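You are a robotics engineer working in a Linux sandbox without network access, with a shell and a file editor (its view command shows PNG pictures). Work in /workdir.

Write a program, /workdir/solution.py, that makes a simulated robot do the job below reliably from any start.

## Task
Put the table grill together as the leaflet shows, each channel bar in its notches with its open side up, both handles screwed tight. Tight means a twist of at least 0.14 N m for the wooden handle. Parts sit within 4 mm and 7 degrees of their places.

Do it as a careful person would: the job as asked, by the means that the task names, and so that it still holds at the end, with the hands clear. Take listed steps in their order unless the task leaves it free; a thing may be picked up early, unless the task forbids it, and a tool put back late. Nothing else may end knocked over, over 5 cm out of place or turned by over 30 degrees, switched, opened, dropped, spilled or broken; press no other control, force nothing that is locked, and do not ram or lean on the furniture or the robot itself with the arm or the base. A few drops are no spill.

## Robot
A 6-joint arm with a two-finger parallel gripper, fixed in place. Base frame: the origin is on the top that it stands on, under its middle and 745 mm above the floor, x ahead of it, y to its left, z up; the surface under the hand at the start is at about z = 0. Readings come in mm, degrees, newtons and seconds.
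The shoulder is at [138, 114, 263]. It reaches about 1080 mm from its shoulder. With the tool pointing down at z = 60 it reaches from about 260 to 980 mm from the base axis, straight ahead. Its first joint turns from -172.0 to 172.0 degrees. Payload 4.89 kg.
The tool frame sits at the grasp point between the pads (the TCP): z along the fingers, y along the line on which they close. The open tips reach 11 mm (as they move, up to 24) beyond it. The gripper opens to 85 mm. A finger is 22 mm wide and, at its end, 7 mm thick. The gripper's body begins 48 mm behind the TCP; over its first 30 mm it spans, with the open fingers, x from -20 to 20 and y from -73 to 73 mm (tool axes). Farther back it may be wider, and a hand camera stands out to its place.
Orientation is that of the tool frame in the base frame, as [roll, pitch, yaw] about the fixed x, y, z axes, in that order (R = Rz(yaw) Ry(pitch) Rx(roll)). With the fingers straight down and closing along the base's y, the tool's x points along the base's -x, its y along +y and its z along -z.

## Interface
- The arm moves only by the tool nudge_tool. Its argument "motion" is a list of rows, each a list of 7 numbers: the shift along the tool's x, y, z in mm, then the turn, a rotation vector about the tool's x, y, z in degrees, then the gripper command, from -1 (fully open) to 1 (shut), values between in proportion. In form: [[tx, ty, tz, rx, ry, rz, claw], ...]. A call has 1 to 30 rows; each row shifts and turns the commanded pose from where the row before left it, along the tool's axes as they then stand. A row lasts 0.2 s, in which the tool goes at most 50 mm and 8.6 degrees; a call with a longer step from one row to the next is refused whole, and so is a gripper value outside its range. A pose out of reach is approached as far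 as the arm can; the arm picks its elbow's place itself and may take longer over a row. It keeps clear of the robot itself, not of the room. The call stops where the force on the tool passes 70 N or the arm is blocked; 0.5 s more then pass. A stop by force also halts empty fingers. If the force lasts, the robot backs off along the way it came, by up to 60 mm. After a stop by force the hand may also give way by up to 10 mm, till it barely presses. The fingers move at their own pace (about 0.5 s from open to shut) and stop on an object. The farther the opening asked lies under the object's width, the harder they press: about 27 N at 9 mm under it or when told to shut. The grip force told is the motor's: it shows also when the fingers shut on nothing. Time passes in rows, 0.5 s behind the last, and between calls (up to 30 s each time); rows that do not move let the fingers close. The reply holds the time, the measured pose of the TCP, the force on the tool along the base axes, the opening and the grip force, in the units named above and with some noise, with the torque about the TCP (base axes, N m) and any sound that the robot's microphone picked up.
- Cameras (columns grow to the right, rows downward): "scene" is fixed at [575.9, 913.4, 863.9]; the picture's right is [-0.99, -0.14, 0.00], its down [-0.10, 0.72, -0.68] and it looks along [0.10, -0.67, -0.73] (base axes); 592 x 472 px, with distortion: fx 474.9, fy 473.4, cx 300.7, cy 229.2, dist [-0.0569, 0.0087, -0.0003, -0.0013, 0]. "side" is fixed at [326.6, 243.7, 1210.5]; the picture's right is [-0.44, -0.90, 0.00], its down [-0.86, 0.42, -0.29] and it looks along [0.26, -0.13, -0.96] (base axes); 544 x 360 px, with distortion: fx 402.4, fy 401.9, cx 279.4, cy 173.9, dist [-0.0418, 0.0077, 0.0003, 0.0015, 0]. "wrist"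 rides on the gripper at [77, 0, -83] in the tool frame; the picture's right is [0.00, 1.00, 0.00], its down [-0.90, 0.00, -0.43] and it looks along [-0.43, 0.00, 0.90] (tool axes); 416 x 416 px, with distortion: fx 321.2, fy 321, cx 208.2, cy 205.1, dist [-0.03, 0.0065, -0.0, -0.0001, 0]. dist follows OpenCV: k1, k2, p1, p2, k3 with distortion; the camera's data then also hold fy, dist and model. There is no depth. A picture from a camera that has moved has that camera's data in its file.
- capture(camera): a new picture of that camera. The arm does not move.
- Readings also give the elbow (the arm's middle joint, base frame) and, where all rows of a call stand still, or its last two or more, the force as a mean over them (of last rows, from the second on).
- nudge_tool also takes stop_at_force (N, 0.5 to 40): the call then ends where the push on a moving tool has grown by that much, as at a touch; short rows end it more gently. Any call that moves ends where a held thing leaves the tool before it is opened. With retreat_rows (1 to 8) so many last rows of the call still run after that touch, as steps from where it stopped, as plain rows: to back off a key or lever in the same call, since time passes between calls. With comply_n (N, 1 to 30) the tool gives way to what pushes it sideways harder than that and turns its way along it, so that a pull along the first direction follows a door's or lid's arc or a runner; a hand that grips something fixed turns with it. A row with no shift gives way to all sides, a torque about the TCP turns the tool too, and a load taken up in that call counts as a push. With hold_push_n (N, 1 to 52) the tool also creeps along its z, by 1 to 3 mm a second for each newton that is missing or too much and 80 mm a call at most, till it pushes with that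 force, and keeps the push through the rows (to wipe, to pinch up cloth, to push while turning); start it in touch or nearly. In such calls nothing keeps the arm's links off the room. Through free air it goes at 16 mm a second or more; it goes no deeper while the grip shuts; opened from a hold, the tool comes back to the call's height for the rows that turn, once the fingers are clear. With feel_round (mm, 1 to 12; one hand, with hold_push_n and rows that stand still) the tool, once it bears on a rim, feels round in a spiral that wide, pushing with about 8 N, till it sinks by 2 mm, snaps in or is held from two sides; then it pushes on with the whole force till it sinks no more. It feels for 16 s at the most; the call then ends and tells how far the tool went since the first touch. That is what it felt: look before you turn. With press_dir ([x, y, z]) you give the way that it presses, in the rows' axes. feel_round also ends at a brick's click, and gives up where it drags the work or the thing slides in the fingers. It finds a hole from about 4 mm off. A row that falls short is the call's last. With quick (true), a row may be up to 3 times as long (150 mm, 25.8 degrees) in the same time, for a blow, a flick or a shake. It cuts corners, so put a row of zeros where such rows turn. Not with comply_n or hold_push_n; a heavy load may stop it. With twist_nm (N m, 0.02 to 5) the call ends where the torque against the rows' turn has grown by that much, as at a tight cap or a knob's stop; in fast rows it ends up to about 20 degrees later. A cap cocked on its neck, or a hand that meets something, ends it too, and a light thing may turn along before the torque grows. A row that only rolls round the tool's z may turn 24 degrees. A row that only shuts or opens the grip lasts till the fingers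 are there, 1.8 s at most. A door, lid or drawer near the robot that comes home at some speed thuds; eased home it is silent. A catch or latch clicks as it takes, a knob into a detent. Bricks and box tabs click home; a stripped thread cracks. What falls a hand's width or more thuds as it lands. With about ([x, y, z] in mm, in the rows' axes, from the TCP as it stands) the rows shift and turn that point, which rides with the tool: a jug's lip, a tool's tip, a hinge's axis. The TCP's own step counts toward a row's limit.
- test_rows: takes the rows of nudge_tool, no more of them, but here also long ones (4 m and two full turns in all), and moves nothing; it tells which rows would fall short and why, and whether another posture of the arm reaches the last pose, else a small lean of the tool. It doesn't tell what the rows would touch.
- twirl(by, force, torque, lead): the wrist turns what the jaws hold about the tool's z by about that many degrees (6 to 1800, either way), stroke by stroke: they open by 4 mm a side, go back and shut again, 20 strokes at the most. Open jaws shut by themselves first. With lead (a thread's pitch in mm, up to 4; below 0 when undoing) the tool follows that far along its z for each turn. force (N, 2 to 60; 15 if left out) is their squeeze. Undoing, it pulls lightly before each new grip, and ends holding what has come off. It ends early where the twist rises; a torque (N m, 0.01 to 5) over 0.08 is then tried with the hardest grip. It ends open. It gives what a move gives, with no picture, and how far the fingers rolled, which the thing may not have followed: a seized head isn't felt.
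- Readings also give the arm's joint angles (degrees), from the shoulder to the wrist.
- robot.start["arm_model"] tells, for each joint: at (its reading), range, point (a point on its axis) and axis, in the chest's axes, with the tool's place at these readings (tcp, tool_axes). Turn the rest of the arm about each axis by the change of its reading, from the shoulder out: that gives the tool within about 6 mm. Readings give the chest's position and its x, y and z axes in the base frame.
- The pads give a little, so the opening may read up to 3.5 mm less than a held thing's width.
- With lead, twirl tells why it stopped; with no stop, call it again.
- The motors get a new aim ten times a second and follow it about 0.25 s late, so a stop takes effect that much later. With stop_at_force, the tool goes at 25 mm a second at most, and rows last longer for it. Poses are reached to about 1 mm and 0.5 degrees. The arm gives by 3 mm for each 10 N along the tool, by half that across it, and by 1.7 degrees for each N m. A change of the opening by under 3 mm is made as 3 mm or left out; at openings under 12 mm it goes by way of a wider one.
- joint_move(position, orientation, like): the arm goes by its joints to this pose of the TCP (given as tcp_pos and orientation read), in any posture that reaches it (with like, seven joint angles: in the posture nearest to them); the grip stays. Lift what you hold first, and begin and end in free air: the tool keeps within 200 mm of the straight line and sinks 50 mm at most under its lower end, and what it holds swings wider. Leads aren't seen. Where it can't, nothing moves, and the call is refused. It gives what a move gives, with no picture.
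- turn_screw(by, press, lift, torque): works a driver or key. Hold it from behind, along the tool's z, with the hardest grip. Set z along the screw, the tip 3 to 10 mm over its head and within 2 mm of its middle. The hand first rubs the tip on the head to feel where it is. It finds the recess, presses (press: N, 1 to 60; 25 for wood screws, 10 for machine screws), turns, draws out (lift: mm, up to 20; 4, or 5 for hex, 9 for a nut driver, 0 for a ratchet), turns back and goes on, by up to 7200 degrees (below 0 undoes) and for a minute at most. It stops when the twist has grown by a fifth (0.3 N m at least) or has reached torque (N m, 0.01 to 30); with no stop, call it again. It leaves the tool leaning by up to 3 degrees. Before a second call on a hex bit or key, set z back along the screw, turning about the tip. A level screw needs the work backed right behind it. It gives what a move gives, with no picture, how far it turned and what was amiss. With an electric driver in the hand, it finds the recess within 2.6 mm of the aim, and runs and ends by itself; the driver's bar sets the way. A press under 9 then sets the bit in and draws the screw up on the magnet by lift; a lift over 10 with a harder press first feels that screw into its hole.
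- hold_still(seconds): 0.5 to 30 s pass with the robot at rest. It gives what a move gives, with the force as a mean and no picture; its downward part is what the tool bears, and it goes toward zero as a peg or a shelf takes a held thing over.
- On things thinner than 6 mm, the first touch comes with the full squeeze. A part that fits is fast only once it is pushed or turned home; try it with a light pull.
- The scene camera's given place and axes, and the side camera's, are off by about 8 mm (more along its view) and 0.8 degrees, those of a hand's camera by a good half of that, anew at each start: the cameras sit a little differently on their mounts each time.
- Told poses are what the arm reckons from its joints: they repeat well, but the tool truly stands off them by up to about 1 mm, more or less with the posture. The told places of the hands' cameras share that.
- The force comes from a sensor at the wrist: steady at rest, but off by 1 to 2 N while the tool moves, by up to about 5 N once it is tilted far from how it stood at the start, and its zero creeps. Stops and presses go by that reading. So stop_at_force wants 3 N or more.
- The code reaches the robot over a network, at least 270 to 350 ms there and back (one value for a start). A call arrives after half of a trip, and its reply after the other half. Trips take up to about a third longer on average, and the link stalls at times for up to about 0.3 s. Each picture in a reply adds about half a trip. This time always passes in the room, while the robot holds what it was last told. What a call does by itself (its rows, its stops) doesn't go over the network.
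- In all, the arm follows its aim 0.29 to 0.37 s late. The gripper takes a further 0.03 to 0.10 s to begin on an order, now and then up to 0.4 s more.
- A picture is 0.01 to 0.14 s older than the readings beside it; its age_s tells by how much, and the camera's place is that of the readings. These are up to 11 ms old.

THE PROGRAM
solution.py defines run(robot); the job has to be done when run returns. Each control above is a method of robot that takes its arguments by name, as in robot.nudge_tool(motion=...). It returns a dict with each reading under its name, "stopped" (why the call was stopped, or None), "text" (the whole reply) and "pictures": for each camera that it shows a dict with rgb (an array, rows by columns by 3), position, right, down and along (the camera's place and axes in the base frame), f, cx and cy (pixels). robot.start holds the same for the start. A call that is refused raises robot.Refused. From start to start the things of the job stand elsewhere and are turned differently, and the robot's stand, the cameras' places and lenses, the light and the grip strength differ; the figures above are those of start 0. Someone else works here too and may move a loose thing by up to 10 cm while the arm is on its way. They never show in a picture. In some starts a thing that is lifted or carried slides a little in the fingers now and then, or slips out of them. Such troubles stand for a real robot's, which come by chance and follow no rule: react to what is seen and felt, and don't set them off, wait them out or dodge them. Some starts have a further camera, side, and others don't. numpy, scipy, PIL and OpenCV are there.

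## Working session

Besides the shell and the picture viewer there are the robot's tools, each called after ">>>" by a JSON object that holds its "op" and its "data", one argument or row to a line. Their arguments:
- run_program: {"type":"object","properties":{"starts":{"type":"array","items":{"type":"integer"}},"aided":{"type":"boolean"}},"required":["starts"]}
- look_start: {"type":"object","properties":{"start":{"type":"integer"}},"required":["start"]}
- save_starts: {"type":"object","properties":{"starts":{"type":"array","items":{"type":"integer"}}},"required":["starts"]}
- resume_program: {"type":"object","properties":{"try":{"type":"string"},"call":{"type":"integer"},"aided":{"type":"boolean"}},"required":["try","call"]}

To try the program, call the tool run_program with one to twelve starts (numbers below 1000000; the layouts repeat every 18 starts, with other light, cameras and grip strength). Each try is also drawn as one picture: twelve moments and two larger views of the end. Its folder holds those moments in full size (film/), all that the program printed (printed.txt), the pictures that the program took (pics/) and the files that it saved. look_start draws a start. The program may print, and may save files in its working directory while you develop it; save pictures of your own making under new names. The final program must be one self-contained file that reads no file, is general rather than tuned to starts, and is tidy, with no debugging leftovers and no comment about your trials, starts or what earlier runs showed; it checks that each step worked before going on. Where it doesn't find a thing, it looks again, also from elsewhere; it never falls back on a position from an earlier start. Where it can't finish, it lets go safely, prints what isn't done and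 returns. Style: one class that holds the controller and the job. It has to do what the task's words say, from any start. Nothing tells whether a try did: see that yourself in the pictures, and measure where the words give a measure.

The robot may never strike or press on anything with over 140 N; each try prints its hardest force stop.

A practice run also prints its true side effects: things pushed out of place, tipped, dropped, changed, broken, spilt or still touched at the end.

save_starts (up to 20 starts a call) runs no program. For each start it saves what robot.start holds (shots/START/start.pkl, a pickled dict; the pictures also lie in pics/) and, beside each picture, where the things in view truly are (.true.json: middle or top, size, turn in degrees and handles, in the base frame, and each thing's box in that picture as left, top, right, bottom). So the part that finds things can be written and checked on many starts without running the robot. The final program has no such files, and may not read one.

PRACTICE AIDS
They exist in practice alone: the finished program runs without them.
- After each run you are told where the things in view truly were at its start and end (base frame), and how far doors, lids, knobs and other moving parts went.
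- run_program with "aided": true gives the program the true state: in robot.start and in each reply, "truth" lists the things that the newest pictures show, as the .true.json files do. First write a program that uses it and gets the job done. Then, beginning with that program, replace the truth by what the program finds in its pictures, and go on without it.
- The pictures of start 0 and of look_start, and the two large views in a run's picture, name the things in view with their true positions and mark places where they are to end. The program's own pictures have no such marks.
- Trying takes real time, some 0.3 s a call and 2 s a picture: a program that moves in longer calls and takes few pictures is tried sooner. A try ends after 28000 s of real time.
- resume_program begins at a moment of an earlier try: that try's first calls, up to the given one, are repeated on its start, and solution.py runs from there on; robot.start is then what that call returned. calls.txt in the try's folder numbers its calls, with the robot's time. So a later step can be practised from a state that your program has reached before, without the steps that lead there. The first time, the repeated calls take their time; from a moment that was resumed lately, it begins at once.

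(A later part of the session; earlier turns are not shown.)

```bash
cd /workdir; show(){ awk '/CALIBRATE/{c=1} c&&/ADVANCE/{p=1} p' $1 | grep -vE "fit (bar|rail|rack|shield|pan|gutter|firebox) 1[0-9] " | cut -c1-210; }; show runs/015_start4/log.txt | awk '/ADVANCE pan/{p=1} p' | head -120
```

```text
[168 510s p29] ADVANCE pan
[168 510s p29] FIND pan[  79.7 -361.6    0. ]
[170 513s p29]    nudge_tool {}  [771.5, -316.9, 161.3] F [1.1, 0.4, -0.3] [-0.04, 0.12, 0.02] gap 85.1 {'hardest press of base, trunk or arm so far': '42 N', 'stops so far': 1}  
[171 518s p29]    nudge_tool {}  [121.4, -382.8, 225.2] F [1.6, -0.4, -1.0] [0.07, 0.2, 0.0] gap 85.1 {'hardest press of base, trunk or arm so far': '42 N', 'stops so far': 1}  
[172 518s p30]    locate pan [0.96, 0.32] ERR [ 1.1  0.7 -0. ] -1.0 tilt 0
[172 518s p30]    fit pan 1 q=0.52 moved [-0.7 -0.2  0.   0.  -0.   0.5] ERR [0.4 0.5 0. ] -0.5 tilt 0
[174 518s p30]   plan pan 2 cost 0.0 x -4 z 50 tilt -10 mis [0. 0. 0.] open 26 q [-102.   19.  140.  153.   98.  129.] [-41.  32. 104. 128.  97. 139.] 0.1s
[174 518s p30] PICK pan[  80.3 -362.     0. ]
[175 521s p30]    nudge_tool {}  [121.7, -382.9, 225.1] F [1.4, -0.6, -0.6] [0.11, 0.16, 0.0] gap 25.7 {'hardest press of base, trunk or arm so far': '42 N', 'stops so far': 1}  
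[176 526s p30]    nudge_tool {}  [100.4, -380.0, 156.9] F [1.7, 0.0, 0.5] [-0.01, 0.18, 0.02] gap 25.7 {'hardest press of base, trunk or arm so far': '42 N', 'stops so far': 1}  
[177 530s p30]    nudge_tool {}  [82.7, -366.0, 99.8] F [1.1, 0.0, 0.7] [-0.01, 0.11, 0.03] gap 25.7 {'hardest press of base, trunk or arm so far': '42 N', 'stops so far': 1}  
[178 530s p31]    locate pan [0.52, 0.32] ERR [14.8 -1.5 -0. ] -1.0 tilt 0
[178 530s p31]    fit pan 1 q=0.40 moved [-2.7  1.1  0.2 -0.   0.   0.7] ERR [12.1 -0.6  0.2] -0.3 tilt 0
[179 533s p31]    nudge_tool {}  [77.0, -355.8, 71.8] F [1.9, -0.2, 0.5] [0.01, 0.22, 0.03] gap 25.7 {'hardest press of base, trunk or arm so far': '42 N', 'stops so far': 1}  
[180 535s p31]    nudge_tool {'stop_at_force': 6}  [76.3, -355.4, 50.1] F [0.2, -0.3, 1.1] [0.02, -0.02, 0.0] gap 25.7 {'hardest press of base, trunk or arm so far': '42 N', 'stops so far': 1}  
[180 535s p31]    felt False [-0.1  0.2  0. ] [-0.1 -0.   0.3]
[181 537s p31]    nudge_tool {}  [76.3, -355.3, 50.1] F [1.8, 0.1, 4.5] [0.24, 0.22, -0.05] gap 5.9 {'hardest press of base, trunk or arm so far': '42 N', 'stops so far': 1}  
[181 537s p31]    shut 5.9 30.4 [1.8, 0.1, 4.5]
[182 539s p31]    nudge_tool {}  [75.9, -355.3, 95.1] F [1.7, -0.4, -2.6] [0.07, 0.21, 0.02] gap 5.9 {'hardest press of base, trunk or arm so far': '42 N', 'stops so far': 1}  
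[182 539s p31] INSERT
[183 542s p31]    nudge_tool {}  [75.1, -355.5, 200.3] F [1.4, -0.1, -3.5] [0.05, 0.19, 0.03] gap 5.9 {'hardest press of base, trunk or arm so far': '42 N', 'stops so far': 1}  
[184 546s p31]    nudge_tool {}  [554.9, -293.9, 201.1] F [-0.1, -0.6, -2.5] [0.08, -0.04, -0.03] gap 5.9 {'hardest press of base, trunk or arm so far': '42 N', 'stops so far': 1}  
[185 548s p31]    nudge_tool {}  [554.3, -295.0, 135.3] F [0.4, -1.1, -2.3] [0.16, 0.03, -0.03] gap 5.9 {'hardest press of base, trunk or arm so far': '42 N', 'stops so far': 1}  
[186 548s p32]    fit firebox 1 q=0.51 moved [ 2.6 -2.1 -0.5 -0.  -0.   0.1] ERR [ 0.9 -1.1 -2. ] 0.2 tilt 0
[186 548s p32]    fit pan 1 q=0.45 moved [ 4.7 -0.8  0.9 -0.  -0.7 -0. ] ERR [16.2 -0.7  1.1] 0.2 tilt 0
[187 550s p32]    nudge_tool {}  [556.6, -293.3, 126.1] F [0.3, 0.4, -1.9] [-0.06, 0.02, 0.0] gap 5.9 {'hardest press of base, trunk or arm so far': '42 N', 'stops so far': 1}  
[188 552s p32]    nudge_tool {'stop_at_force': 5}  [556.6, -293.6, 102.8] F [0.9, -0.6, -2.2] [0.07, 0.11, -0.01] gap 5.9 {'hardest press of base, trunk or arm so far': '42 N', 'stops so far': 1}  
[188 552s p32]    felt False [ 0.2 -0.   0.3] [0.  0.1 0. ]
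[189 555s p32]    nudge_tool {'stop_at_force': 5} stopped in row 8: the force on the tool changed by as much as was asked; the commanded pos [556.6, -294.1, 95.8] F [1.3, 0.3, -2.2] [-0.05, 0.14, 0.01] gap 5.9 
[189 555s p32]    felt True [ 0.2 -0.5 15.3] [0.  0.6 0. ]
[190 556s p32]    nudge_tool {}  [556.0, -293.7, 95.8] F [0.4, -0.3, 0.2] [0.04, 0.03, 0.0] gap 18.2 {'hardest press of base, trunk or arm so far': '42 N', 'stops so far': 1}  
[191 558s p32]    nudge_tool {}  [556.0, -293.5, 145.7] F [1.0, -0.1, -0.6] [0.01, 0.11, -0.02] gap 18.2 {'hardest press of base, trunk or arm so far': '42 N', 'stops so far': 1}  
[191 558s p32] IS_SEATED pan[ 548.9 -293.4   46.7]
[192 560s p32]    nudge_tool {}  [556.0, -293.5, 145.6] F [0.9, 0.3, -0.4] [-0.05, 0.1, -0.01] gap 85.1 {'hardest press of base, trunk or arm so far': '42 N', 'stops so far': 1}  
[194 563s p32]    nudge_tool {}  [499.7, -292.3, 211.7] F [0.1, 0.3, -0.1] [-0.03, -0.01, -0.01] gap 85.1 {'hardest press of base, trunk or arm so far': '42 N', 'stops so far': 1}  
[195 563s p33]    fit firebox 1 q=0.61 moved [-0.3  0.8  0.3  0.   0.  -0.4] ERR [ 0.5 -0.4 -1.7] -0.2 tilt 0
[195 563s p33]    fit pan 1 q=0.49 moved [-16.2  -0.7   2.4   0.1   2.5   0.5] ERR [ 1.7 -0.5  3.6] 0.3 tilt 3
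[195 563s p33]  -> is_seated False
[195 563s p33]  -> advance False
[195 563s p33] ADVANCE pan
[195 563s p33] FIND pan[ 565.3 -293.5   49.5]
[197 566s p33]    nudge_tool {}  [516.0, -293.8, 275.6] F [-0.8, 0.0, 0.2] [0.0, -0.13, -0.01] gap 85.1 {'hardest press of base, trunk or arm so far': '42 N', 'stops so far': 1}  
[198 566s p34]    fit firebox 1 q=0.59 moved [-0.9  0.3  0.5  0.1 -0.   0.1] ERR [-0.3 -0.2 -1.3] -0.1 tilt 0
[198 566s p34]    fit pan 1 q=0.48 moved [-0.4 -0.   0.7 -0.5  0.1 -0.1] ERR [ 0.3 -0.2  4.7] 0.3 tilt 3
[200 566s p34]   plan pan 2 cost 0.0 x 0 z 48 tilt 0 mis [0. 0. 0.] open 26 q [-45.  29. 111. 142.  88. -45.] [-44.  29. 112. 141.  90. -44.] 0.0s
[200 566s p34] PICK pan[ 566.6 -293.7   50.7]
[201 569s p34]    nudge_tool {}  [515.8, -293.8, 275.5] F [-0.7, -0.1, -0.1] [0.02, -0.13, -0.01] gap 26.4 {'hardest press of base, trunk or arm so far': '42 N', 'stops so far': 1}  
[202 576s p34]    nudge_tool {}  [564.0, -293.6, 148.2] F [0.2, 0.1, 0.2] [-0.02, 0.01, 0.0] gap 26.4 {'hardest press of base, trunk or arm so far': '42 N', 'stops so far': 1}  
[203 576s p35]    fit firebox 1 q=0.64 moved [-1.6  0.6 -0.6 -0.  -0.   0.1] ERR [-1.9  0.5 -1.9] -0.0 tilt 0
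[203 576s p35]    fit pan 1 q=0.56 moved [ 3.1  0.1 -1.4  0.2  0.2  0. ] ERR [1.9 0.4 2.6] 0.4 tilt 3
[204 579s p35]    nudge_tool {}  [562.7, -294.6, 120.4] F [-0.3, 0.5, 1.1] [-0.08, -0.06, 0.01] gap 26.4 {'hardest press of base, trunk or arm so far': '42 N', 'stops so far': 1}  
[205 581s p35]    nudge_tool {'stop_at_force': 6}  [561.1, -294.7, 97.4] F [0.2, 0.1, 0.8] [-0.02, 0.01, 0.0] gap 26.4 {'hardest press of base, trunk or arm so far': '42 N', 'stops so far': 1}  
[205 581s p35]    felt False [-1.3 -0.2  0.7] [-0.   0.2  0. ]
[206 582s p35]    nudge_tool {}  [561.0, -294.6, 97.5] F [-0.9, 0.6, 1.9] [0.04, -0.09, -0.01] gap 5.9 {'hardest press of base, trunk or arm so far': '42 N', 'stops so far': 1}  
[206 582s p35]    shut 5.9 30.0 [-0.9, 0.6, 1.9]
[207 585s p35]    nudge_tool {}  [561.7, -294.9, 142.5] F [0.5, 0.0, -2.9] [-0.01, 0.05, 0.0] gap 5.9 {'hardest press of base, trunk or arm so far': '42 N', 'stops so far': 1}  
[207 585s p35] INSERT
[208 586s p35]    nudge_tool {}  [561.6, -294.7, 167.6] F [0.7, -0.2, -2.3] [0.02, 0.09, 0.0] gap 5.9 {'hardest press of base, trunk or arm so far': '42 N', 'stops so far': 1}  
[209 588s p35]    nudge_tool {}  [549.9, -294.8, 168.0] F [0.3, -0.3, -2.1] [0.04, 0.02, 0.0] gap 5.9 {'hardest press of base, trunk or arm so far': '42 N', 'stops so far': 1}  
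[210 590s p35]    nudge_tool {}  [550.0, -294.9, 133.6] F [-0.1, 0.4, -1.6] [-0.06, -0.02, 0.01] gap 5.9 {'hardest press of base, trunk or arm so far': '42 N', 'stops so far': 1}  
[211 590s p36]    fit firebox 1 q=0.57 moved [-0.  -0.2 -0.7 -0.   0.   0. ] ERR [-1.9  0.3 -2.6] -0.0 tilt 0
[211 590s p36]    fit pan 1 q=0.55 moved [-0.2  0.4  2.8  0.  -0.2  0. ] ERR [1.6 0.2 5.4] 0.2 tilt 0
[212 592s p36]    nudge_tool {}  [549.1, -294.2, 123.4] F [0.8, 0.4, -2.1] [-0.06, 0.1, 0.0] gap 5.9 {'hardest press of base, trunk or arm so far': '42 N', 'stops so far': 1}  
[213 595s p36]    nudge_tool {'stop_at_force': 5}  [549.3, -294.0, 99.0] F [0.1, -0.2, -2.3] [0.03, -0.01, 0.01] gap 5.9 {'hardest press of base, trunk or arm so far': '42 N', 'stops so far': 1}  
[213 595s p36]    felt False [-0.1  0.1 -0.2] [-0.2 -0.   0.3]
[214 597s p36]    nudge_tool {'stop_at_force': 5} stopped in row 4: the force on the tool changed by as much as was asked; the commanded pos [548.8, -294.0, 98.0] F [-0.4, 0.4, -1.7] [-0.07, -0.07, 0.01] gap 5.
[214 597s p36]    felt True [-0.6  0.1 20.8] [-0.2 -0.2  0.3]
[215 598s p36]    nudge_tool {}  [548.8, -294.0, 98.1] F [-0.6, 0.8, 0.9] [-0.11, -0.1, 0.0] gap 18.2 {'hardest press of base, trunk or arm so far': '42 N', 'stops so far': 1}  
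[216 600s p36]    nudge_tool {}  [549.2, -294.2, 147.6] F [0.3, 0.1, 0.2] [-0.03, 0.03, 0.0] gap 18.2 {'hardest press of base, trunk or arm so far': '42 N', 'stops so far': 1}  
[216 600s p36] IS_SEATED pan[ 550.5 -294.1   51.8]
[217 602s p36]    nudge_tool {}  [549.2, -294.2, 147.4] F [0.3, 0.1, 0.1] [-0.02, 0.03, 0.0] gap 84.8 {'hardest press of base, trunk or arm so far': '42 N', 'stops so far': 1}  
[219 605s p36]    nudge_tool {}  [593.8, -268.5, 212.4] F [-1.3, -0.1, -0.3] [-0.01, -0.19, 0.02] gap 85.1 {'hardest press of base, trunk or arm so far': '42 N', 'stops so far': 1}  
[220 605s p37]    fit firebox 1 q=0.55 moved [ 1.3  0.2  0.5 -0.  -0.  -0. ] ERR [-0.7  0.5 -2.1] -0.1 tilt 0
[220 605s p37]    fit pan 1 q=0.48 moved [ 0.2 -1.  -8.1 -0.5 -0.3  0.5] ERR [-0.1  0.5  4.2] 0.2 tilt 0
[220 605s p37]  -> is_seated False
[220 605s p37]  -> advance False
[220 605s p37] ADVANCE pan
[220 605s p37] FIND pan[ 549.  -293.3   44.2]
[222 608s p37]    nudge_tool {}  [591.0, -269.2, 269.4] F [-0.6, 0.2, 0.0] [-0.04, -0.1, 0.01] gap 85.1 {'hardest press of base, trunk or arm so far': '42 N', 'stops so far': 1}  
[223 608s p38]    fit firebox 1 q=0.58 moved [ 0.6  0.   0.5 -0.  -0.  -0.1] ERR [-0.1  0.6 -1.6] -0.1 tilt 0
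[223 608s p38]    fit pan 1 q=0.50 moved [-0.4 -0.1  0.7  0.8 -0.   0. ] ERR [0.1 0.3 5.4] 0.2 tilt 0
[225 608s p38]   plan pan 2 cost 0.0 x 0 z 48 tilt 0 mis [0. 0. 0.] open 26 q [-44.  29. 111. 140.  90. -45.] [-45.  29. 112. 141.  90. -44.] 0.0s
[225 608s p38] PICK pan[ 548.9 -293.3   45.4]
[226 611s p38]    nudge_tool {}  [590.9, -269.2, 269.0] F [-1.4, 0.4, 0.1] [-0.07, -0.21, 0.04] gap 26.4 {'hardest press of base, trunk or arm so far': '42 N', 'stops so far': 1}  
[227 614s p38]    nudge_tool {}  [549.4, -293.2, 143.4] F [-0.2, 0.5, 0.9] [-0.07, -0.05, 0.02] gap 26.4 {'hardest press of base, trunk or arm so far': '42 N', 'stops so far': 1}  
[228 614s p39]    fit firebox 1 q=0.63 moved [-0.2 -0.  -0.4  0.  -0.   0.1] ERR [-0.3  0.5 -2. ] -0.0 tilt 0
[228 614s p39]    fit pan 1 q=0.53 moved [ 2.7  0.4 -2.8  0.6  0.3  0.1] ERR [2.6 0.5 2.3] 0.3 tilt 0
[229 616s p39]    nudge_tool {}  [546.8, -293.3, 114.8] F [0.1, -0.5, 0.9] [0.06, 0.0, 0.01] gap 26.1 {'hardest press of base, trunk or arm so far': '42 N', 'stops so far': 1}  
[230 619s p39]    nudge_tool {'stop_at_force': 6}  [545.4, -293.5, 89.9] F [-0.4, -0.2, 1.2] [0.03, -0.08, 0.01] gap 26.1 {'hardest press of base, trunk or arm so far': '42 N', 'stops so far': 1}  
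[230 619s p39]    felt False [-0.9 -0.3 -0.7] [-0.1  0.   0.2]
[231 620s p39]    nudge_tool {}  [545.4, -293.4, 90.0] F [-1.0, -0.1, 0.7] [0.12, -0.22, 0.06] gap 5.9 {'hardest press of base, trunk or arm so far': '42 N', 'stops so far': 1}  
[231 620s p39]    shut 5.9 30.2 [-1.0, -0.1, 0.7]
[232 623s p39]    nudge_tool {}  [545.9, -292.8, 135.0] F [0.0, -0.6, -2.2] [0.07, -0.01, -0.01] gap 5.9 {'hardest press of base, trunk or arm so far': '42 N', 'stops so far': 1}  
[232 623s p39] INSERT
[233 625s p39]    nudge_tool {}  [545.9, -293.3, 166.6] F [0.1, 0.6, -2.6] [-0.09, -0.01, 0.0] gap 5.9 {'hardest press of base, trunk or arm so far': '42 N', 'stops so far': 1}  
[234 626s p39]    nudge_tool {}  [548.4, -294.9, 167.1] F [-0.2, 0.4, -1.9] [-0.05, -0.05, 0.01] gap 5.9 {'hardest press of base, trunk or arm so far': '42 N', 'stops so far': 1}  
[235 628s p39]    nudge_tool {}  [548.8, -294.6, 132.9] F [-0.3, -0.2, -1.7] [0.03, -0.05, 0.01] gap 5.9 {'hardest press of base, trunk or arm so far': '42 N', 'stops so far': 1}  
[236 628s p40]    fit firebox 1 q=0.65 moved [-0.  -0.1 -0.6  0.   0.  -0. ] ERR [-0.3  0.4 -2.6] -0.0 tilt 0
[236 628s p40]    fit pan 1 q=0.56 moved [ 0.   0.4  2.6  0.  -0.3  0.2] ERR [ 2.2 -0.4  4.9] 0.3 tilt 0
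[237 631s p40]    nudge_tool {}  [548.1, -293.7, 121.7] F [-0.4, -0.1, -1.2] [0.01, -0.07, 0.01] gap 5.9 {'hardest press of base, trunk or arm so far': '42 N', 'stops so far': 1}  
[238 633s p40]    nudge_tool {'stop_at_force': 5}  [547.6, -294.6, 97.4] F [0.1, 0.0, -1.5] [0.0, 0.01, 0.02] gap 5.9 {'hardest press of base, trunk or arm so far': '42 N', 'stops so far': 1}  
[238 633s p40]    felt False [-0.6 -0.3 -0.5] [ 0.1 -0.2  0.2]
[239 635s p40]    nudge_tool {'stop_at_force': 5} stopped in row 6: the force on the tool changed by as much as was asked; the commanded pos [547.3, -294.6, 93.0] F [-2.4, 1.1, -3.4] [-0.14, 0.29, 0.06] gap 5.9
[239 635s p40]    felt True [-0.9 -0.3 17.1] [ 0.   0.1 -0. ]
[240 636s p40]    nudge_tool {}  [548.0, -295.3, 94.3] F [-0.2, 0.5, -0.2] [-0.08, -0.06, 0.01] gap 18.2 {'hardest press of base, trunk or arm so far': '42 N', 'stops so far': 1}  
[241 639s p40]    nudge_tool {}  [547.9, -294.9, 143.9] F [0.2, 0.0, 0.5] [0.0, 0.01, 0.01] gap 18.2 {'hardest press of base, trunk or arm so far': '42 N', 'stops so far': 1}  
[241 639s p40] IS_SEATED pan[ 548.3 -294.7   48. ]
[242 641s p40]    nudge_tool {}  [547.9, -294.9, 143.7] F [0.2, 0.4, 0.4] [-0.06, 0.0, 0.0] gap 84.8 {'hardest press of base, trunk or arm so far': '42 N', 'stops so far': 1}  
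[244 644s p40]    nudge_tool {}  [591.9, -269.6, 211.9] F [-1.1, 0.2, 0.3] [-0.04, -0.18, 0.03] gap 84.8 {'hardest press of base, trunk or arm so far': '42 N', 'stops so far': 1}  
[245 644s p41]    fit firebox 1 q=0.56 moved [-0.1  0.   0.8 -0.1 -0.  -0. ] ERR [-0.4  0.5 -1.8] -0.1 tilt 0
[245 644s p41]    fit pan 1 q=0.55 moved [-1.   0.1 -6.   0.   0.3  0. ] ERR [ 1.7 -0.1  2.8] -0.0 tilt 0
[245 644s p41]  -> is_seated True
[245 644s p41]  -> advance True
[245 644s p41] ADVANCE gutter
[245 644s p41] FIND gutter[603.8  -2.5   0. ]
[247 648s p41]    nudge_tool {}  [646.3, 21.6, 235.6] F [-1.4, -0.5, -0.1] [0.05, -0.22, 0.01] gap 84.8 {'hardest press of base, trunk or arm so far': '42 N', 'stops so far': 1}  
[248 648s p42]    locate gutter [0.94] ERR [ 0.4  1.2 -0. ] -1.0 tilt 0
[248 648s p42]    fit gutter 1 q=0.57 moved [-0.1 -1.6 -0.   0.  -0.   0.9] ERR [ 0.3 -0.4 -0. ] -0.1 tilt 0
[250 648s p42]   plan gutter 2 cost 0.0 x 0 z 27 tilt 0 mis [0. 0. 0.] open 48 q [-14.  34. 117. 151.  90.  33.] [-37.  24. 119. 143.  90. -36.] 0.0s
[250 648s p42] PICK gutter[605.1  -1.5  -0. ]
```

```bash
cd /workdir && ls && wc -l src/*.py && cat build.sh && cat src/a_head.py src/a_kin.py src/b_kit.py src/b_class.py
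```

```text
build.sh
dev
kin0.py
main.py
mont.py
pics
runs
shots
solution.py
src
start0
summ.py
v
  124 src/a_head.py
   74 src/a_kin.py
   49 src/b_class.py
  101 src/b_kit.py
  187 src/c_vision.py
   70 src/d_room.py
  150 src/e_motion.py
  253 src/f_job.py
 1008 total
#!/bin/bash
# usage: build.sh [dev tail file]
cd /workdir; cat src/a_head.py src/a_kin.py src/b_kit.py src/b_class.py src/c_vision.py src/d_room.py src/e_motion.py src/f_job.py > main.py
cat main.py "$@" > solution.py; python3 -c "import solution"
"""Puts the table grill together in the leaflet's order.

The parts are found by colour and placed by fitting their edges in the hand camera's pictures.
Lengths are in mm and angles in degrees. A pose is a 4 x 4 matrix in the base frame. A part's own
frame has its origin under its middle, x along its length and z up.
"""

from functools import lru_cache
from itertools import accumulate, pairwise, product
from types import SimpleNamespace

import cv2
import numpy as np
from numpy.linalg import inv, norm
from scipy.ndimage import gaussian_filter1d
from scipy.spatial.transform import Rotation


# ---------------------------------------------------------------------------------------- geometry

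def frame(x=0.0, y=0.0, z=0.0, rx=0.0, ry=0.0, rz=0.0):
    """The pose with this position and this roll, pitch and yaw; arrays give as many poses."""
    values = np.stack(np.broadcast_arrays(x, y, z, rx, ry, rz), -1)
    rows = values.reshape(-1, 6)
    poses = np.tile(np.eye(4), (len(rows), 1, 1))
    poses[:, :3, :3] = Rotation.from_euler("xyz", rows[:, 3:], degrees=True).as_matrix()
    poses[:, :3, 3] = rows[:, :3]
    return poses.reshape(*values.shape[:-1], 4, 4)


def steps(start, end):
    """The shift and the rotation vector from one pose to another, in the first one's axes."""
    change = inv(start) @ end
    return np.r_[change[:3, 3], Rotation.from_matrix(change[:3, :3]).as_rotvec(degrees=True)]


def stepped(start, step):
    """The pose that a shift and a rotation vector lead to."""
    change = np.eye(4)
    change[:3] = np.c_[Rotation.from_rotvec(step[3:], degrees=True).as_matrix(), step[:3]]
    return start @ change


def apply(pose, points):
    """Points given in a pose's frame, in the frame that the pose is given in."""
    return points @ np.swapaxes(pose[..., :3, :3], -1, -2) + pose[..., None, :3, 3]


def raised(pose, height):
    return frame(z=height) @ pose


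def heading(pose):
    return np.degrees(np.arctan2(pose[1, 0], pose[0, 0]))


def distance(first, second):
    return norm(first[..., :3, 3] - second[..., :3, 3], axis=-1)


def combinations(*choices):
    """One array for each list of choices; together they run through every combination."""
    return np.array(list(product(*choices)), float).T


def ramp(value, low, high):
    return np.clip((value - low) / (high - low), 0, 1)


# A shape is a union of boxes, each a matrix that maps the cube with these corners onto the box.
CUBE = np.array(list(product((-1.0, 1.0), repeat=3)))


def box(x0, x1, y0, y1, z0, z1):
    middle = frame((x0 + x1) / 2, (y0 + y1) / 2, (z0 + z1) / 2)
    return middle @ np.diag([(x1 - x0) / 2, (y1 - y0) / 2, (z1 - z0) / 2, 1])


def slab(start, end, depth, width):
    """A box whose upper face runs between two (x, z) points."""
    dx, dz = np.subtract(end, start)
    slope = frame(start[0], 0, start[1], ry=-np.degrees(np.arctan2(dz, dx)))
    return slope @ box(0, np.hypot(dx, dz), -width / 2, width / 2, -depth, 0)


def pairs(*boxes):
    """The boxes and their mirror images along x."""
    return [np.diag([side, 1, 1, 1]) @ one for one in boxes for side in (1, -1)]


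def tray(length, width, wall, height):
    x, y = length / 2, width / 2
    return [box(-x, x, -y, y, 0, wall), *pairs(box(x - wall, x, -y, y, 0, height)),
            box(-x, x, y - wall, y, 0, height), box(-x, x, -y, wall - y, 0, height)]


def distance_to(shape, points):
    """The signed distance of points from a shape."""
    excess = (abs(apply(inv(shape), points)) - 1) * norm(shape[:, None, :3, :3], axis=2)
    return (norm(np.maximum(excess, 0), axis=-1) + np.minimum(excess.max(-1), 0)).min(0)


def hidden_by(shape, eye, points):
    """Which points lie behind a shape as seen from the eye."""
    eyes = apply(inv(shape), eye[None])
    rays = apply(inv(shape), points) - eyes + 1e-9
    limit = 1 - 0.25 / norm(shape[:, None, :3, :3], axis=2)
    near, far = (-limit - eyes) / rays, (limit - eyes) / rays
    enter, leave = np.minimum(near, far).max(-1), np.maximum(near, far).min(-1)
    return ((enter < leave) & (enter < 1) & (leave > 0)).any(0)


def creases(shape, spacing):
    """Points along a shape's edges, and the edges' directions there."""
    points, directions = [], []
    for one, turn, (a, b) in product(shape, range(3), CUBE[:4, 1:]):
        along, first, second = np.roll(one[:3, :3].T, turn, axis=0)
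        count = int(np.ceil(2 * norm(along) / spacing))
        line = one[:3, 3] + a * first + b * second + np.outer((2 * np.arange(count) + 1) / count - 1, along)
        around = [0.1 * (i * first / norm(first) + j * second / norm(second)) for i, j in CUBE[:4, 1:]]
        filled = sum(distance_to(shape, line + side) < 0 for side in around)
        points.append(line[filled % 2 == 1])
        directions.append(np.tile(along / norm(along), (len(points[-1]), 1)))
    return np.vstack(points), np.vstack(directions)


# ----------------------------------------------------------------------------------------- the arm

UPPER_ARM, FOREARM, OFFSET, WRIST, HAND = 425.0, 392.0, 134.0, 100.0, 242.0
JOINT_LIMITS = np.array([[-108, -90, 14, -60, 20, -172], [108, 105, 157.5, 265, 150, 172]])
JOINT_COMFORT = np.array([[-92, -40, 35, 40, 50, -150], [85, 90, 146, 200, 130, 150]])
JOINT_SWEEP = np.array([16, 14, 9, 6, 5, 3])  # the farthest that anything moves for one degree


def links_for(joints, shoulder):
    """The frames along the arm at these joint angles; the last is the tool's."""
    swing, lean, elbow, pitch, side, roll = np.moveaxis(joints, -1, 0)
    return list(accumulate([frame(*shoulder, ry=lean, rz=swing), frame(z=UPPER_ARM, ry=elbow),
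                            frame(z=FOREARM, ry=-pitch), frame(y=OFFSET), frame(x=WRIST, rx=-90 - side),
                            frame(z=HAND, rz=180 + roll)], np.matmul))


def joints_for(poses, shoulder):
    """The joint angles that give these tool poses with the elbow up; NaN where there are none."""
    x, _, z, tcp = np.moveaxis(poses[..., :3, :], -1, 0)
    wrist = tcp - HAND * z - shoulder
    with np.errstate(invalid="ignore", divide="ignore"):
        swing = np.arctan2(wrist[..., 1], wrist[..., 0]) - np.arcsin(OFFSET / norm(wrist[..., :2], axis=-1))
        ahead = np.stack([np.cos(swing), np.sin(swing), 0 * swing], -1)
        left = np.cross([0, 0, 1], ahead)
        link = np.cross(z, left) / norm(np.cross(z, left), axis=-1, keepdims=True)
        out, up = np.vecdot(wrist - WRIST * link, ahead), (wrist - WRIST * link)[..., 2]
        elbow = np.arccos((out ** 2 + up ** 2 - UPPER_ARM ** 2 - FOREARM ** 2) / (2 * UPPER_ARM * FOREARM))
        lean = np.arctan2(out, up) - np.arctan2(FOREARM * np.sin(elbow), UPPER_ARM + FOREARM * np.cos(elbow))
        pitch = lean + elbow + np.arctan2(link[..., 2], np.vecdot(link, ahead))
        roll = np.arctan2(np.vecdot(np.cross(x, link), z), -np.vecdot(x, link))
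        return np.degrees(np.stack([swing, lean, elbow, pitch, np.arccos(np.vecdot(z, left)), roll], -1))


def strain(joints):
    """How near a posture is to the joints' limits: 0 when at ease, infinite beyond them."""
    shares = ((joints[..., None, :] - JOINT_COMFORT) / (JOINT_LIMITS - JOINT_COMFORT)).max(-2)
    return np.where(shares.max(-1) < 1, (np.maximum(shares, 0) ** 2).sum(-1), np.inf)


def tube(start, end, radius):
    """Points on a row of balls."""
    spokes = np.array([spoke for spoke in product((-1, 0, 1), repeat=3) if any(spoke)])
    middles = np.linspace(start, end, 2 + int(norm(np.subtract(end, start)) / 50))
    return (middles[:, None] + radius * spokes / norm(spokes, axis=1, keepdims=True)).reshape(-1, 3)


# Points on the forearm and on the three wrist links, each in its own frame.
LIMBS = [tube((0, 7, 0), (0, 7, FOREARM), 55), tube((0, -15, 0), (0, OFFSET, 0), 52),
         tube((-15, 0, 0), (WRIST, 0, 0), 52), tube((0, 0, -15), (0, 0, 100), 52)]


def fingertip(gap):
    """How far the fingertips reach beyond the TCP."""
    return np.interp(gap, [16, 30, 50, 85], [24.3, 23.5, 20.8, 11.3])


def fingers(gap):
    """The shape of the two fingers in the tool frame: pads, their backs and the knuckles."""
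    inner, tip = gap / 2, fingertip(gap)
    return frame(rz=90) @ np.array(pairs(
        box(inner, inner + 7.5, -11, 11, tip - 37.5, tip),
        box(inner + 7.5, inner + 13.5, -7.5, 7.5, tip - 55, tip - 9),
        slab((inner + 13.5, tip - 22), (inner + 24, tip - 48), 12, 15),
        slab((inner + 29, tip - 50), (max(inner + 30, 68), -72), 28, 35)))


@lru_cache
def hand_points(gap):
    """Points on the fingers, the gripper's body and the camera, in the tool frame."""
    body = np.array([box(-24, 24, -48, 48, -78, -44), box(-40, 40, -44, 44, -140, -78),
                     box(-62, -40, -20, 20, -130, -80), box(40, 104, -19, 19, -126, -78)])
    return np.vstack([creases(fingers(gap), 5)[0], creases(body, 12)[0], *apply(fingers(gap), CUBE)])


# ----------------------------------------------------------------------------------------- the kit

# A "handle" lies on its side with its brass end towards +x; an "upright" is one stood on that end.
SHAPES = {kind: np.array(boxes) for kind, boxes in {
    "firebox": [
        box(-160, 160, -110, 110, 0, 17.5), box(-134, 134, -54, 84, 37, 41),
        box(-134, 134, -54, -50, 37, 68), box(-134, 134, 80, 84, 37, 68),
        *pairs(box(134, 138, -54, 105, 37, 78.3), box(134, 138, -104, -54, 62, 80),
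               box(134, 138, -54, -37.6, 37, 101), box(134, 138, -32.4, 57.4, 37, 101),
               box(134, 138, 57.4, 105, 37, 83), box(134, 138, 62.6, 91.4, 37, 101),
               box(134, 138, 96.6, 105, 37, 101), box(138, 194, -3, 29, 61, 65),
               box(97, 103, -106, -54, 61, 67.5), box(97, 103, -106, -100, 61, 77.5),
               box(97, 103, -66, -60, 61, 77.5))],
    "rack": [box(-75, 75, -60, 60, 0, 8.5),
             *pairs(*[box(52, 68, max(y - 17.5, -60), min(y + 17.5, 60), 8.5, 23.5) for y in (-63, -21, 21, 63)])],
    "handle": [box(-27, 13, -14, 14, 0, 28), box(13, 27, -11.5, 11.5, 2.5, 25.5)],
    "upright": [box(-11.5, 11.5, -11.5, 11.5, 0, 14), box(-14, 14, -14, 14, 14, 54)],
    "pan": [*tray(230, 100, 2, 20), box(-18, 18, -2.5, 2.5, 0, 42)],
    "gutter": tray(267, 32, 3, 18),
    "rail": [box(-133.3, 133.3, -2, 2, 0, 8), box(-149, 149, -2, 2, 8, 24), *pairs(box(122, 149, -2, 2, 24, 34)),
             *[box(x - 6, x + 6, -2, 2, 24, 34) for x in range(-96, 97, 32)]],
    "shield": [box(-133.3, 133.3, -2, 2, 0, 8), box(-149, 149, -2, 2, 8, 50),
               *pairs(slab((0, 81), (80, 78), 40, 4), slab((80, 78), (135, 67.5), 40, 4),
                      slab((135, 67.5), (149, 50), 20, 4))],
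    "bar": [box(-85, 85, -6.8, 6.8, 0, 1.7), box(-85, 85, 6.8, 8.5, 1.7, 16), box(-85, 85, -8.5, -6.8, 1.7, 16)],
}.items()}
EDGES = {kind: creases(shape, 4) for kind, shape in SHAPES.items()}
EXTENTS = {kind: apply(shape, CUBE).max((0, 1)) for kind, shape in SHAPES.items()}  # half length, half width, height
TURNS = {"firebox": [0], "rack": [0], "handle": [0], "upright": range(0, 360, 30)}  # others look alike end for end
STAND_UP = frame(-14, 0, 27, ry=90)  # a handle's frame in that of the upright which it becomes

# The leaflet's steps, each with its part's seat in the firebox's frame (y towards the back).
STEPS = [("right handle", "upright", frame(178, 13, 66)), ("left handle", "upright", frame(-178, 13, 66)),
         ("ember pan", "pan", frame(0, 15, 41)), ("grease gutter", "gutter", frame(0, -83, 67.5)),
         ("front rail", "rail", frame(0, -35, 70.3)), ("rear rail", "rail", frame(0, 60, 75)),
         ("wind shield", "shield", frame(0, 94, 75)),
         *[(f"channel bar {i + 1}", "bar", frame(32 * i - 112, 0, 96, ry=-2.8, rz=90)) for i in range(8)]]
RACK_SLOTS = [("rail", frame(0, -42, 8.5)), ("rail", frame(0, 0, 8.5)), ("shield", frame(0, 42, 8.5))]

# How each thing looks from above: (colour, height, x0, x1, y0, y1, weight). A negative weight marks
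# a patch beside the thing, where that colour should be missing.
GREY, RED, WOOD, BRASS, TABLE = range(5)


def rim(colour, z, x, y, gap, width, weight):
    """Four patches round a rectangle."""
    return [(colour, z, *patch, weight / 4) for patch in (
        (-x, x, y + gap, y + gap + width), (-x, x, -y - gap - width, -y - gap),
        (x + gap, x + gap + width, -y, y), (-x - gap - width, -x - gap, -y, y))]


LOOKS = {
    "firebox": [(GREY, 55, -130, 130, -48, 78, 0.4), (RED, 17, -158, 158, -108, -60, 0.4),
                (RED, 17, 140, 158, -108, 108, 0.1), (RED, 17, -158, -140, -108, 108, 0.1),
                *rim(RED, 17, 160, 110, 4, 20, -0.6), *rim(GREY, 17, 160, 110, 4, 40, -0.2)],
    "rack": [(WOOD, 12, -73, 73, -58, 34, 0.8), *rim(WOOD, 12, 75, 60, 3, 15, -0.8),
             (RED, 70, -140, 140, 38, 46, 0.4), (RED, 70, -140, 140, -46, -38, -0.2)],
    "pan": [(GREY, 12, -113, 113, -48, 48, 1), *rim(GREY, 12, 115, 50, 3, 15, -1)],
    "gutter": [(RED, 10, -132, 132, -15, 15, 1), *rim(RED, 10, 134, 16, 3, 12, -1.2)],
    "bar": [(GREY, 10, -84, 84, -7, 7, 1), *rim(GREY, 10, 85, 9, 2.5, 8, -1.3)],
    "handle": [(WOOD, 14, -26, 26, -12, 12, 0.8), (BRASS, 14, 14, 26, -10, 10, 0.2),
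               (BRASS, 14, -26, 10, -10, 10, -0.2), *rim(WOOD, 14, 27, 14, 2, 8, -1)],
    "upright": [(WOOD, 50, -10, 10, -10, 10, 1), *rim(WOOD, 50, 10, 10, 5, 8, -1)],
}


def variants(kind, pose):
    """The poses in which a thing would lie just as it does in this one."""
    return pose @ frame(rz=np.array(TURNS.get(kind, [0, 180])))


def grips(width, release, openings, lows, offsets=(0,), tilts=(0,), sides=(0,), skews=(0,), turns=(0, 180), cost=0.0):
    """Ways to take a thing across a width, with the fingertips' lowest corner at one of the lows.

    A positive tilt raises the camera. A hand that comes leaning to the side or skewed turns the thing
    square as it shuts, so its pose on the approach differs from the one in which it then holds."""
    ways = np.zeros(np.prod([len(c) for c in (openings, lows, offsets, tilts, sides, skews, turns)]), [
        ("approach", float, (4, 4)), ("hold", float, (4, 4)), ("width", float), ("opening", int),
        ("release", int), ("cost", float)]).view(np.recarray)
    opening, low, x, tilt, side, skew, turn = combinations(openings, lows, offsets, tilts, sides, skews, turns)
    aim = frame(z=low + 11 * abs(np.sin(np.radians(tilt))), ry=-tilt, rz=turn) @ frame(z=fingertip(width), rx=180)
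    ways.approach, ways.hold = frame(x, rx=side, rz=skew) @ aim, frame(x) @ aim
    ways.width, ways.release = width, release
    ways.opening = opening + width / np.cos(np.radians(skew)) - width + 22 * abs(np.tan(np.radians(skew)))
    ways.cost = (cost + ((x - offsets[0]) / 40) ** 2 + (side / 8) ** 2 + (skew / 12) ** 2
                 + abs(low - lows[0]) / 6 + abs(opening - openings[0]) / 8)
    return ways


TILTS = (0, -10, 10, -20, 20, -30, 30, 38, 45, 52, 58)
GRIPS = {kind: np.concatenate(ways).view(np.recarray) for kind, ways in {
    "handle": [grips(28, 46, (48, 40), (4,), tilts=(*TILTS, -35, 64), skews=(0, -15, 15, -30, 30))],
    "upright": [grips(28, 40, (50, 42), (20,), turns=range(0, 360, 30))],
    "pan": [grips(5, 18, (26,), (24,), tilts=TILTS), grips(36, 46, (52,), (24,), tilts=TILTS, turns=(90, 270), cost=2)],
    "gutter": [grips(32, 39, (48, 42), (4,), (0, -25, 25, -50, 50), TILTS, skews=(0, -15, 15))],
    "rail": [grips(4, 13, (16, 13), (14, 17, 20), (0, -32, 32), TILTS, (0, -3, 3, -6, 6))],
    "shield": [grips(4, 14, (20,), (50,), (0, -20, 20), TILTS)],
    "bar": [grips(17, 22, (32, 26), (9, 4), (0, -20, 20, -45, 45, -68, 68), TILTS, skews=(0, -12, 12, -24, 24, -35, 35))],
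}.items()}


# ----------------------------------------------------------------------------------------- the job

CELL, ROOM = 10, 1400  # the room's chart: the size of a cell, and how far it reaches from the shoulder
TALLEST = 280  # nothing on the table is taken to be higher
ATTEMPTS = 8
SURE, CLEAR_EDGES = 0.6, 0.3  # the least colour score and the least agreement of edges that count as a find
HANDLES = ("handle", "upright")
DIRECT = {"upright": np.inf, "pan": np.inf, "gutter": 9, "rail": np.inf, "shield": np.inf, "bar": 7}


class GrillAssembly:
    """Holds what is known of the room, moves the arm and does the leaflet's steps.

    A thing has a kind, a pose, the base that it stands on (None for the table) and, once it is in
    place, its seat. A step that goes wrong raises RuntimeError."""

    def __init__(self, robot):
        self.robot, self.reading = robot, robot.start
        self.shoulder = np.add(robot.start["chest position"], robot.start["arm_model"]["point"][0])
        self.claw = 1 - 2 * min(self.gap(), 85) / 85
        self.mounts = {camera: np.eye(4) for camera in robot.start["pictures"]}
        self.camera = inv(self.tool()) @ self.pose_of(robot.start["pictures"]["wrist"])
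        self.tints = {}
        self.floor = self.grid(self.shoulder, ROOM, CELL)
        self.table = self.heights = self.firebox = self.held = None
        self.things = []
        self.setbacks, self.random = 0, np.random.default_rng(0)

    def tool(self):
        return frame(*self.reading["tcp_pos"], *self.reading["orientation"])

    def gap(self):
        return self.reading["finger_gap"]

    def others(self, thing):
        return [other for other in self.things if other is not thing]

    def add(self, kind, pose, base=None):
        self.things.append(SimpleNamespace(kind=kind, pose=pose, base=base, seat=None))
        return self.things[-1]

    def relocate(self, thing, pose):
        """Notes a thing's new pose; what stands on it goes along."""
        change = pose @ inv(thing.pose)
        for other in self.things:
            if other is thing or other.base is thing:
                other.pose = change @ other.pose
```

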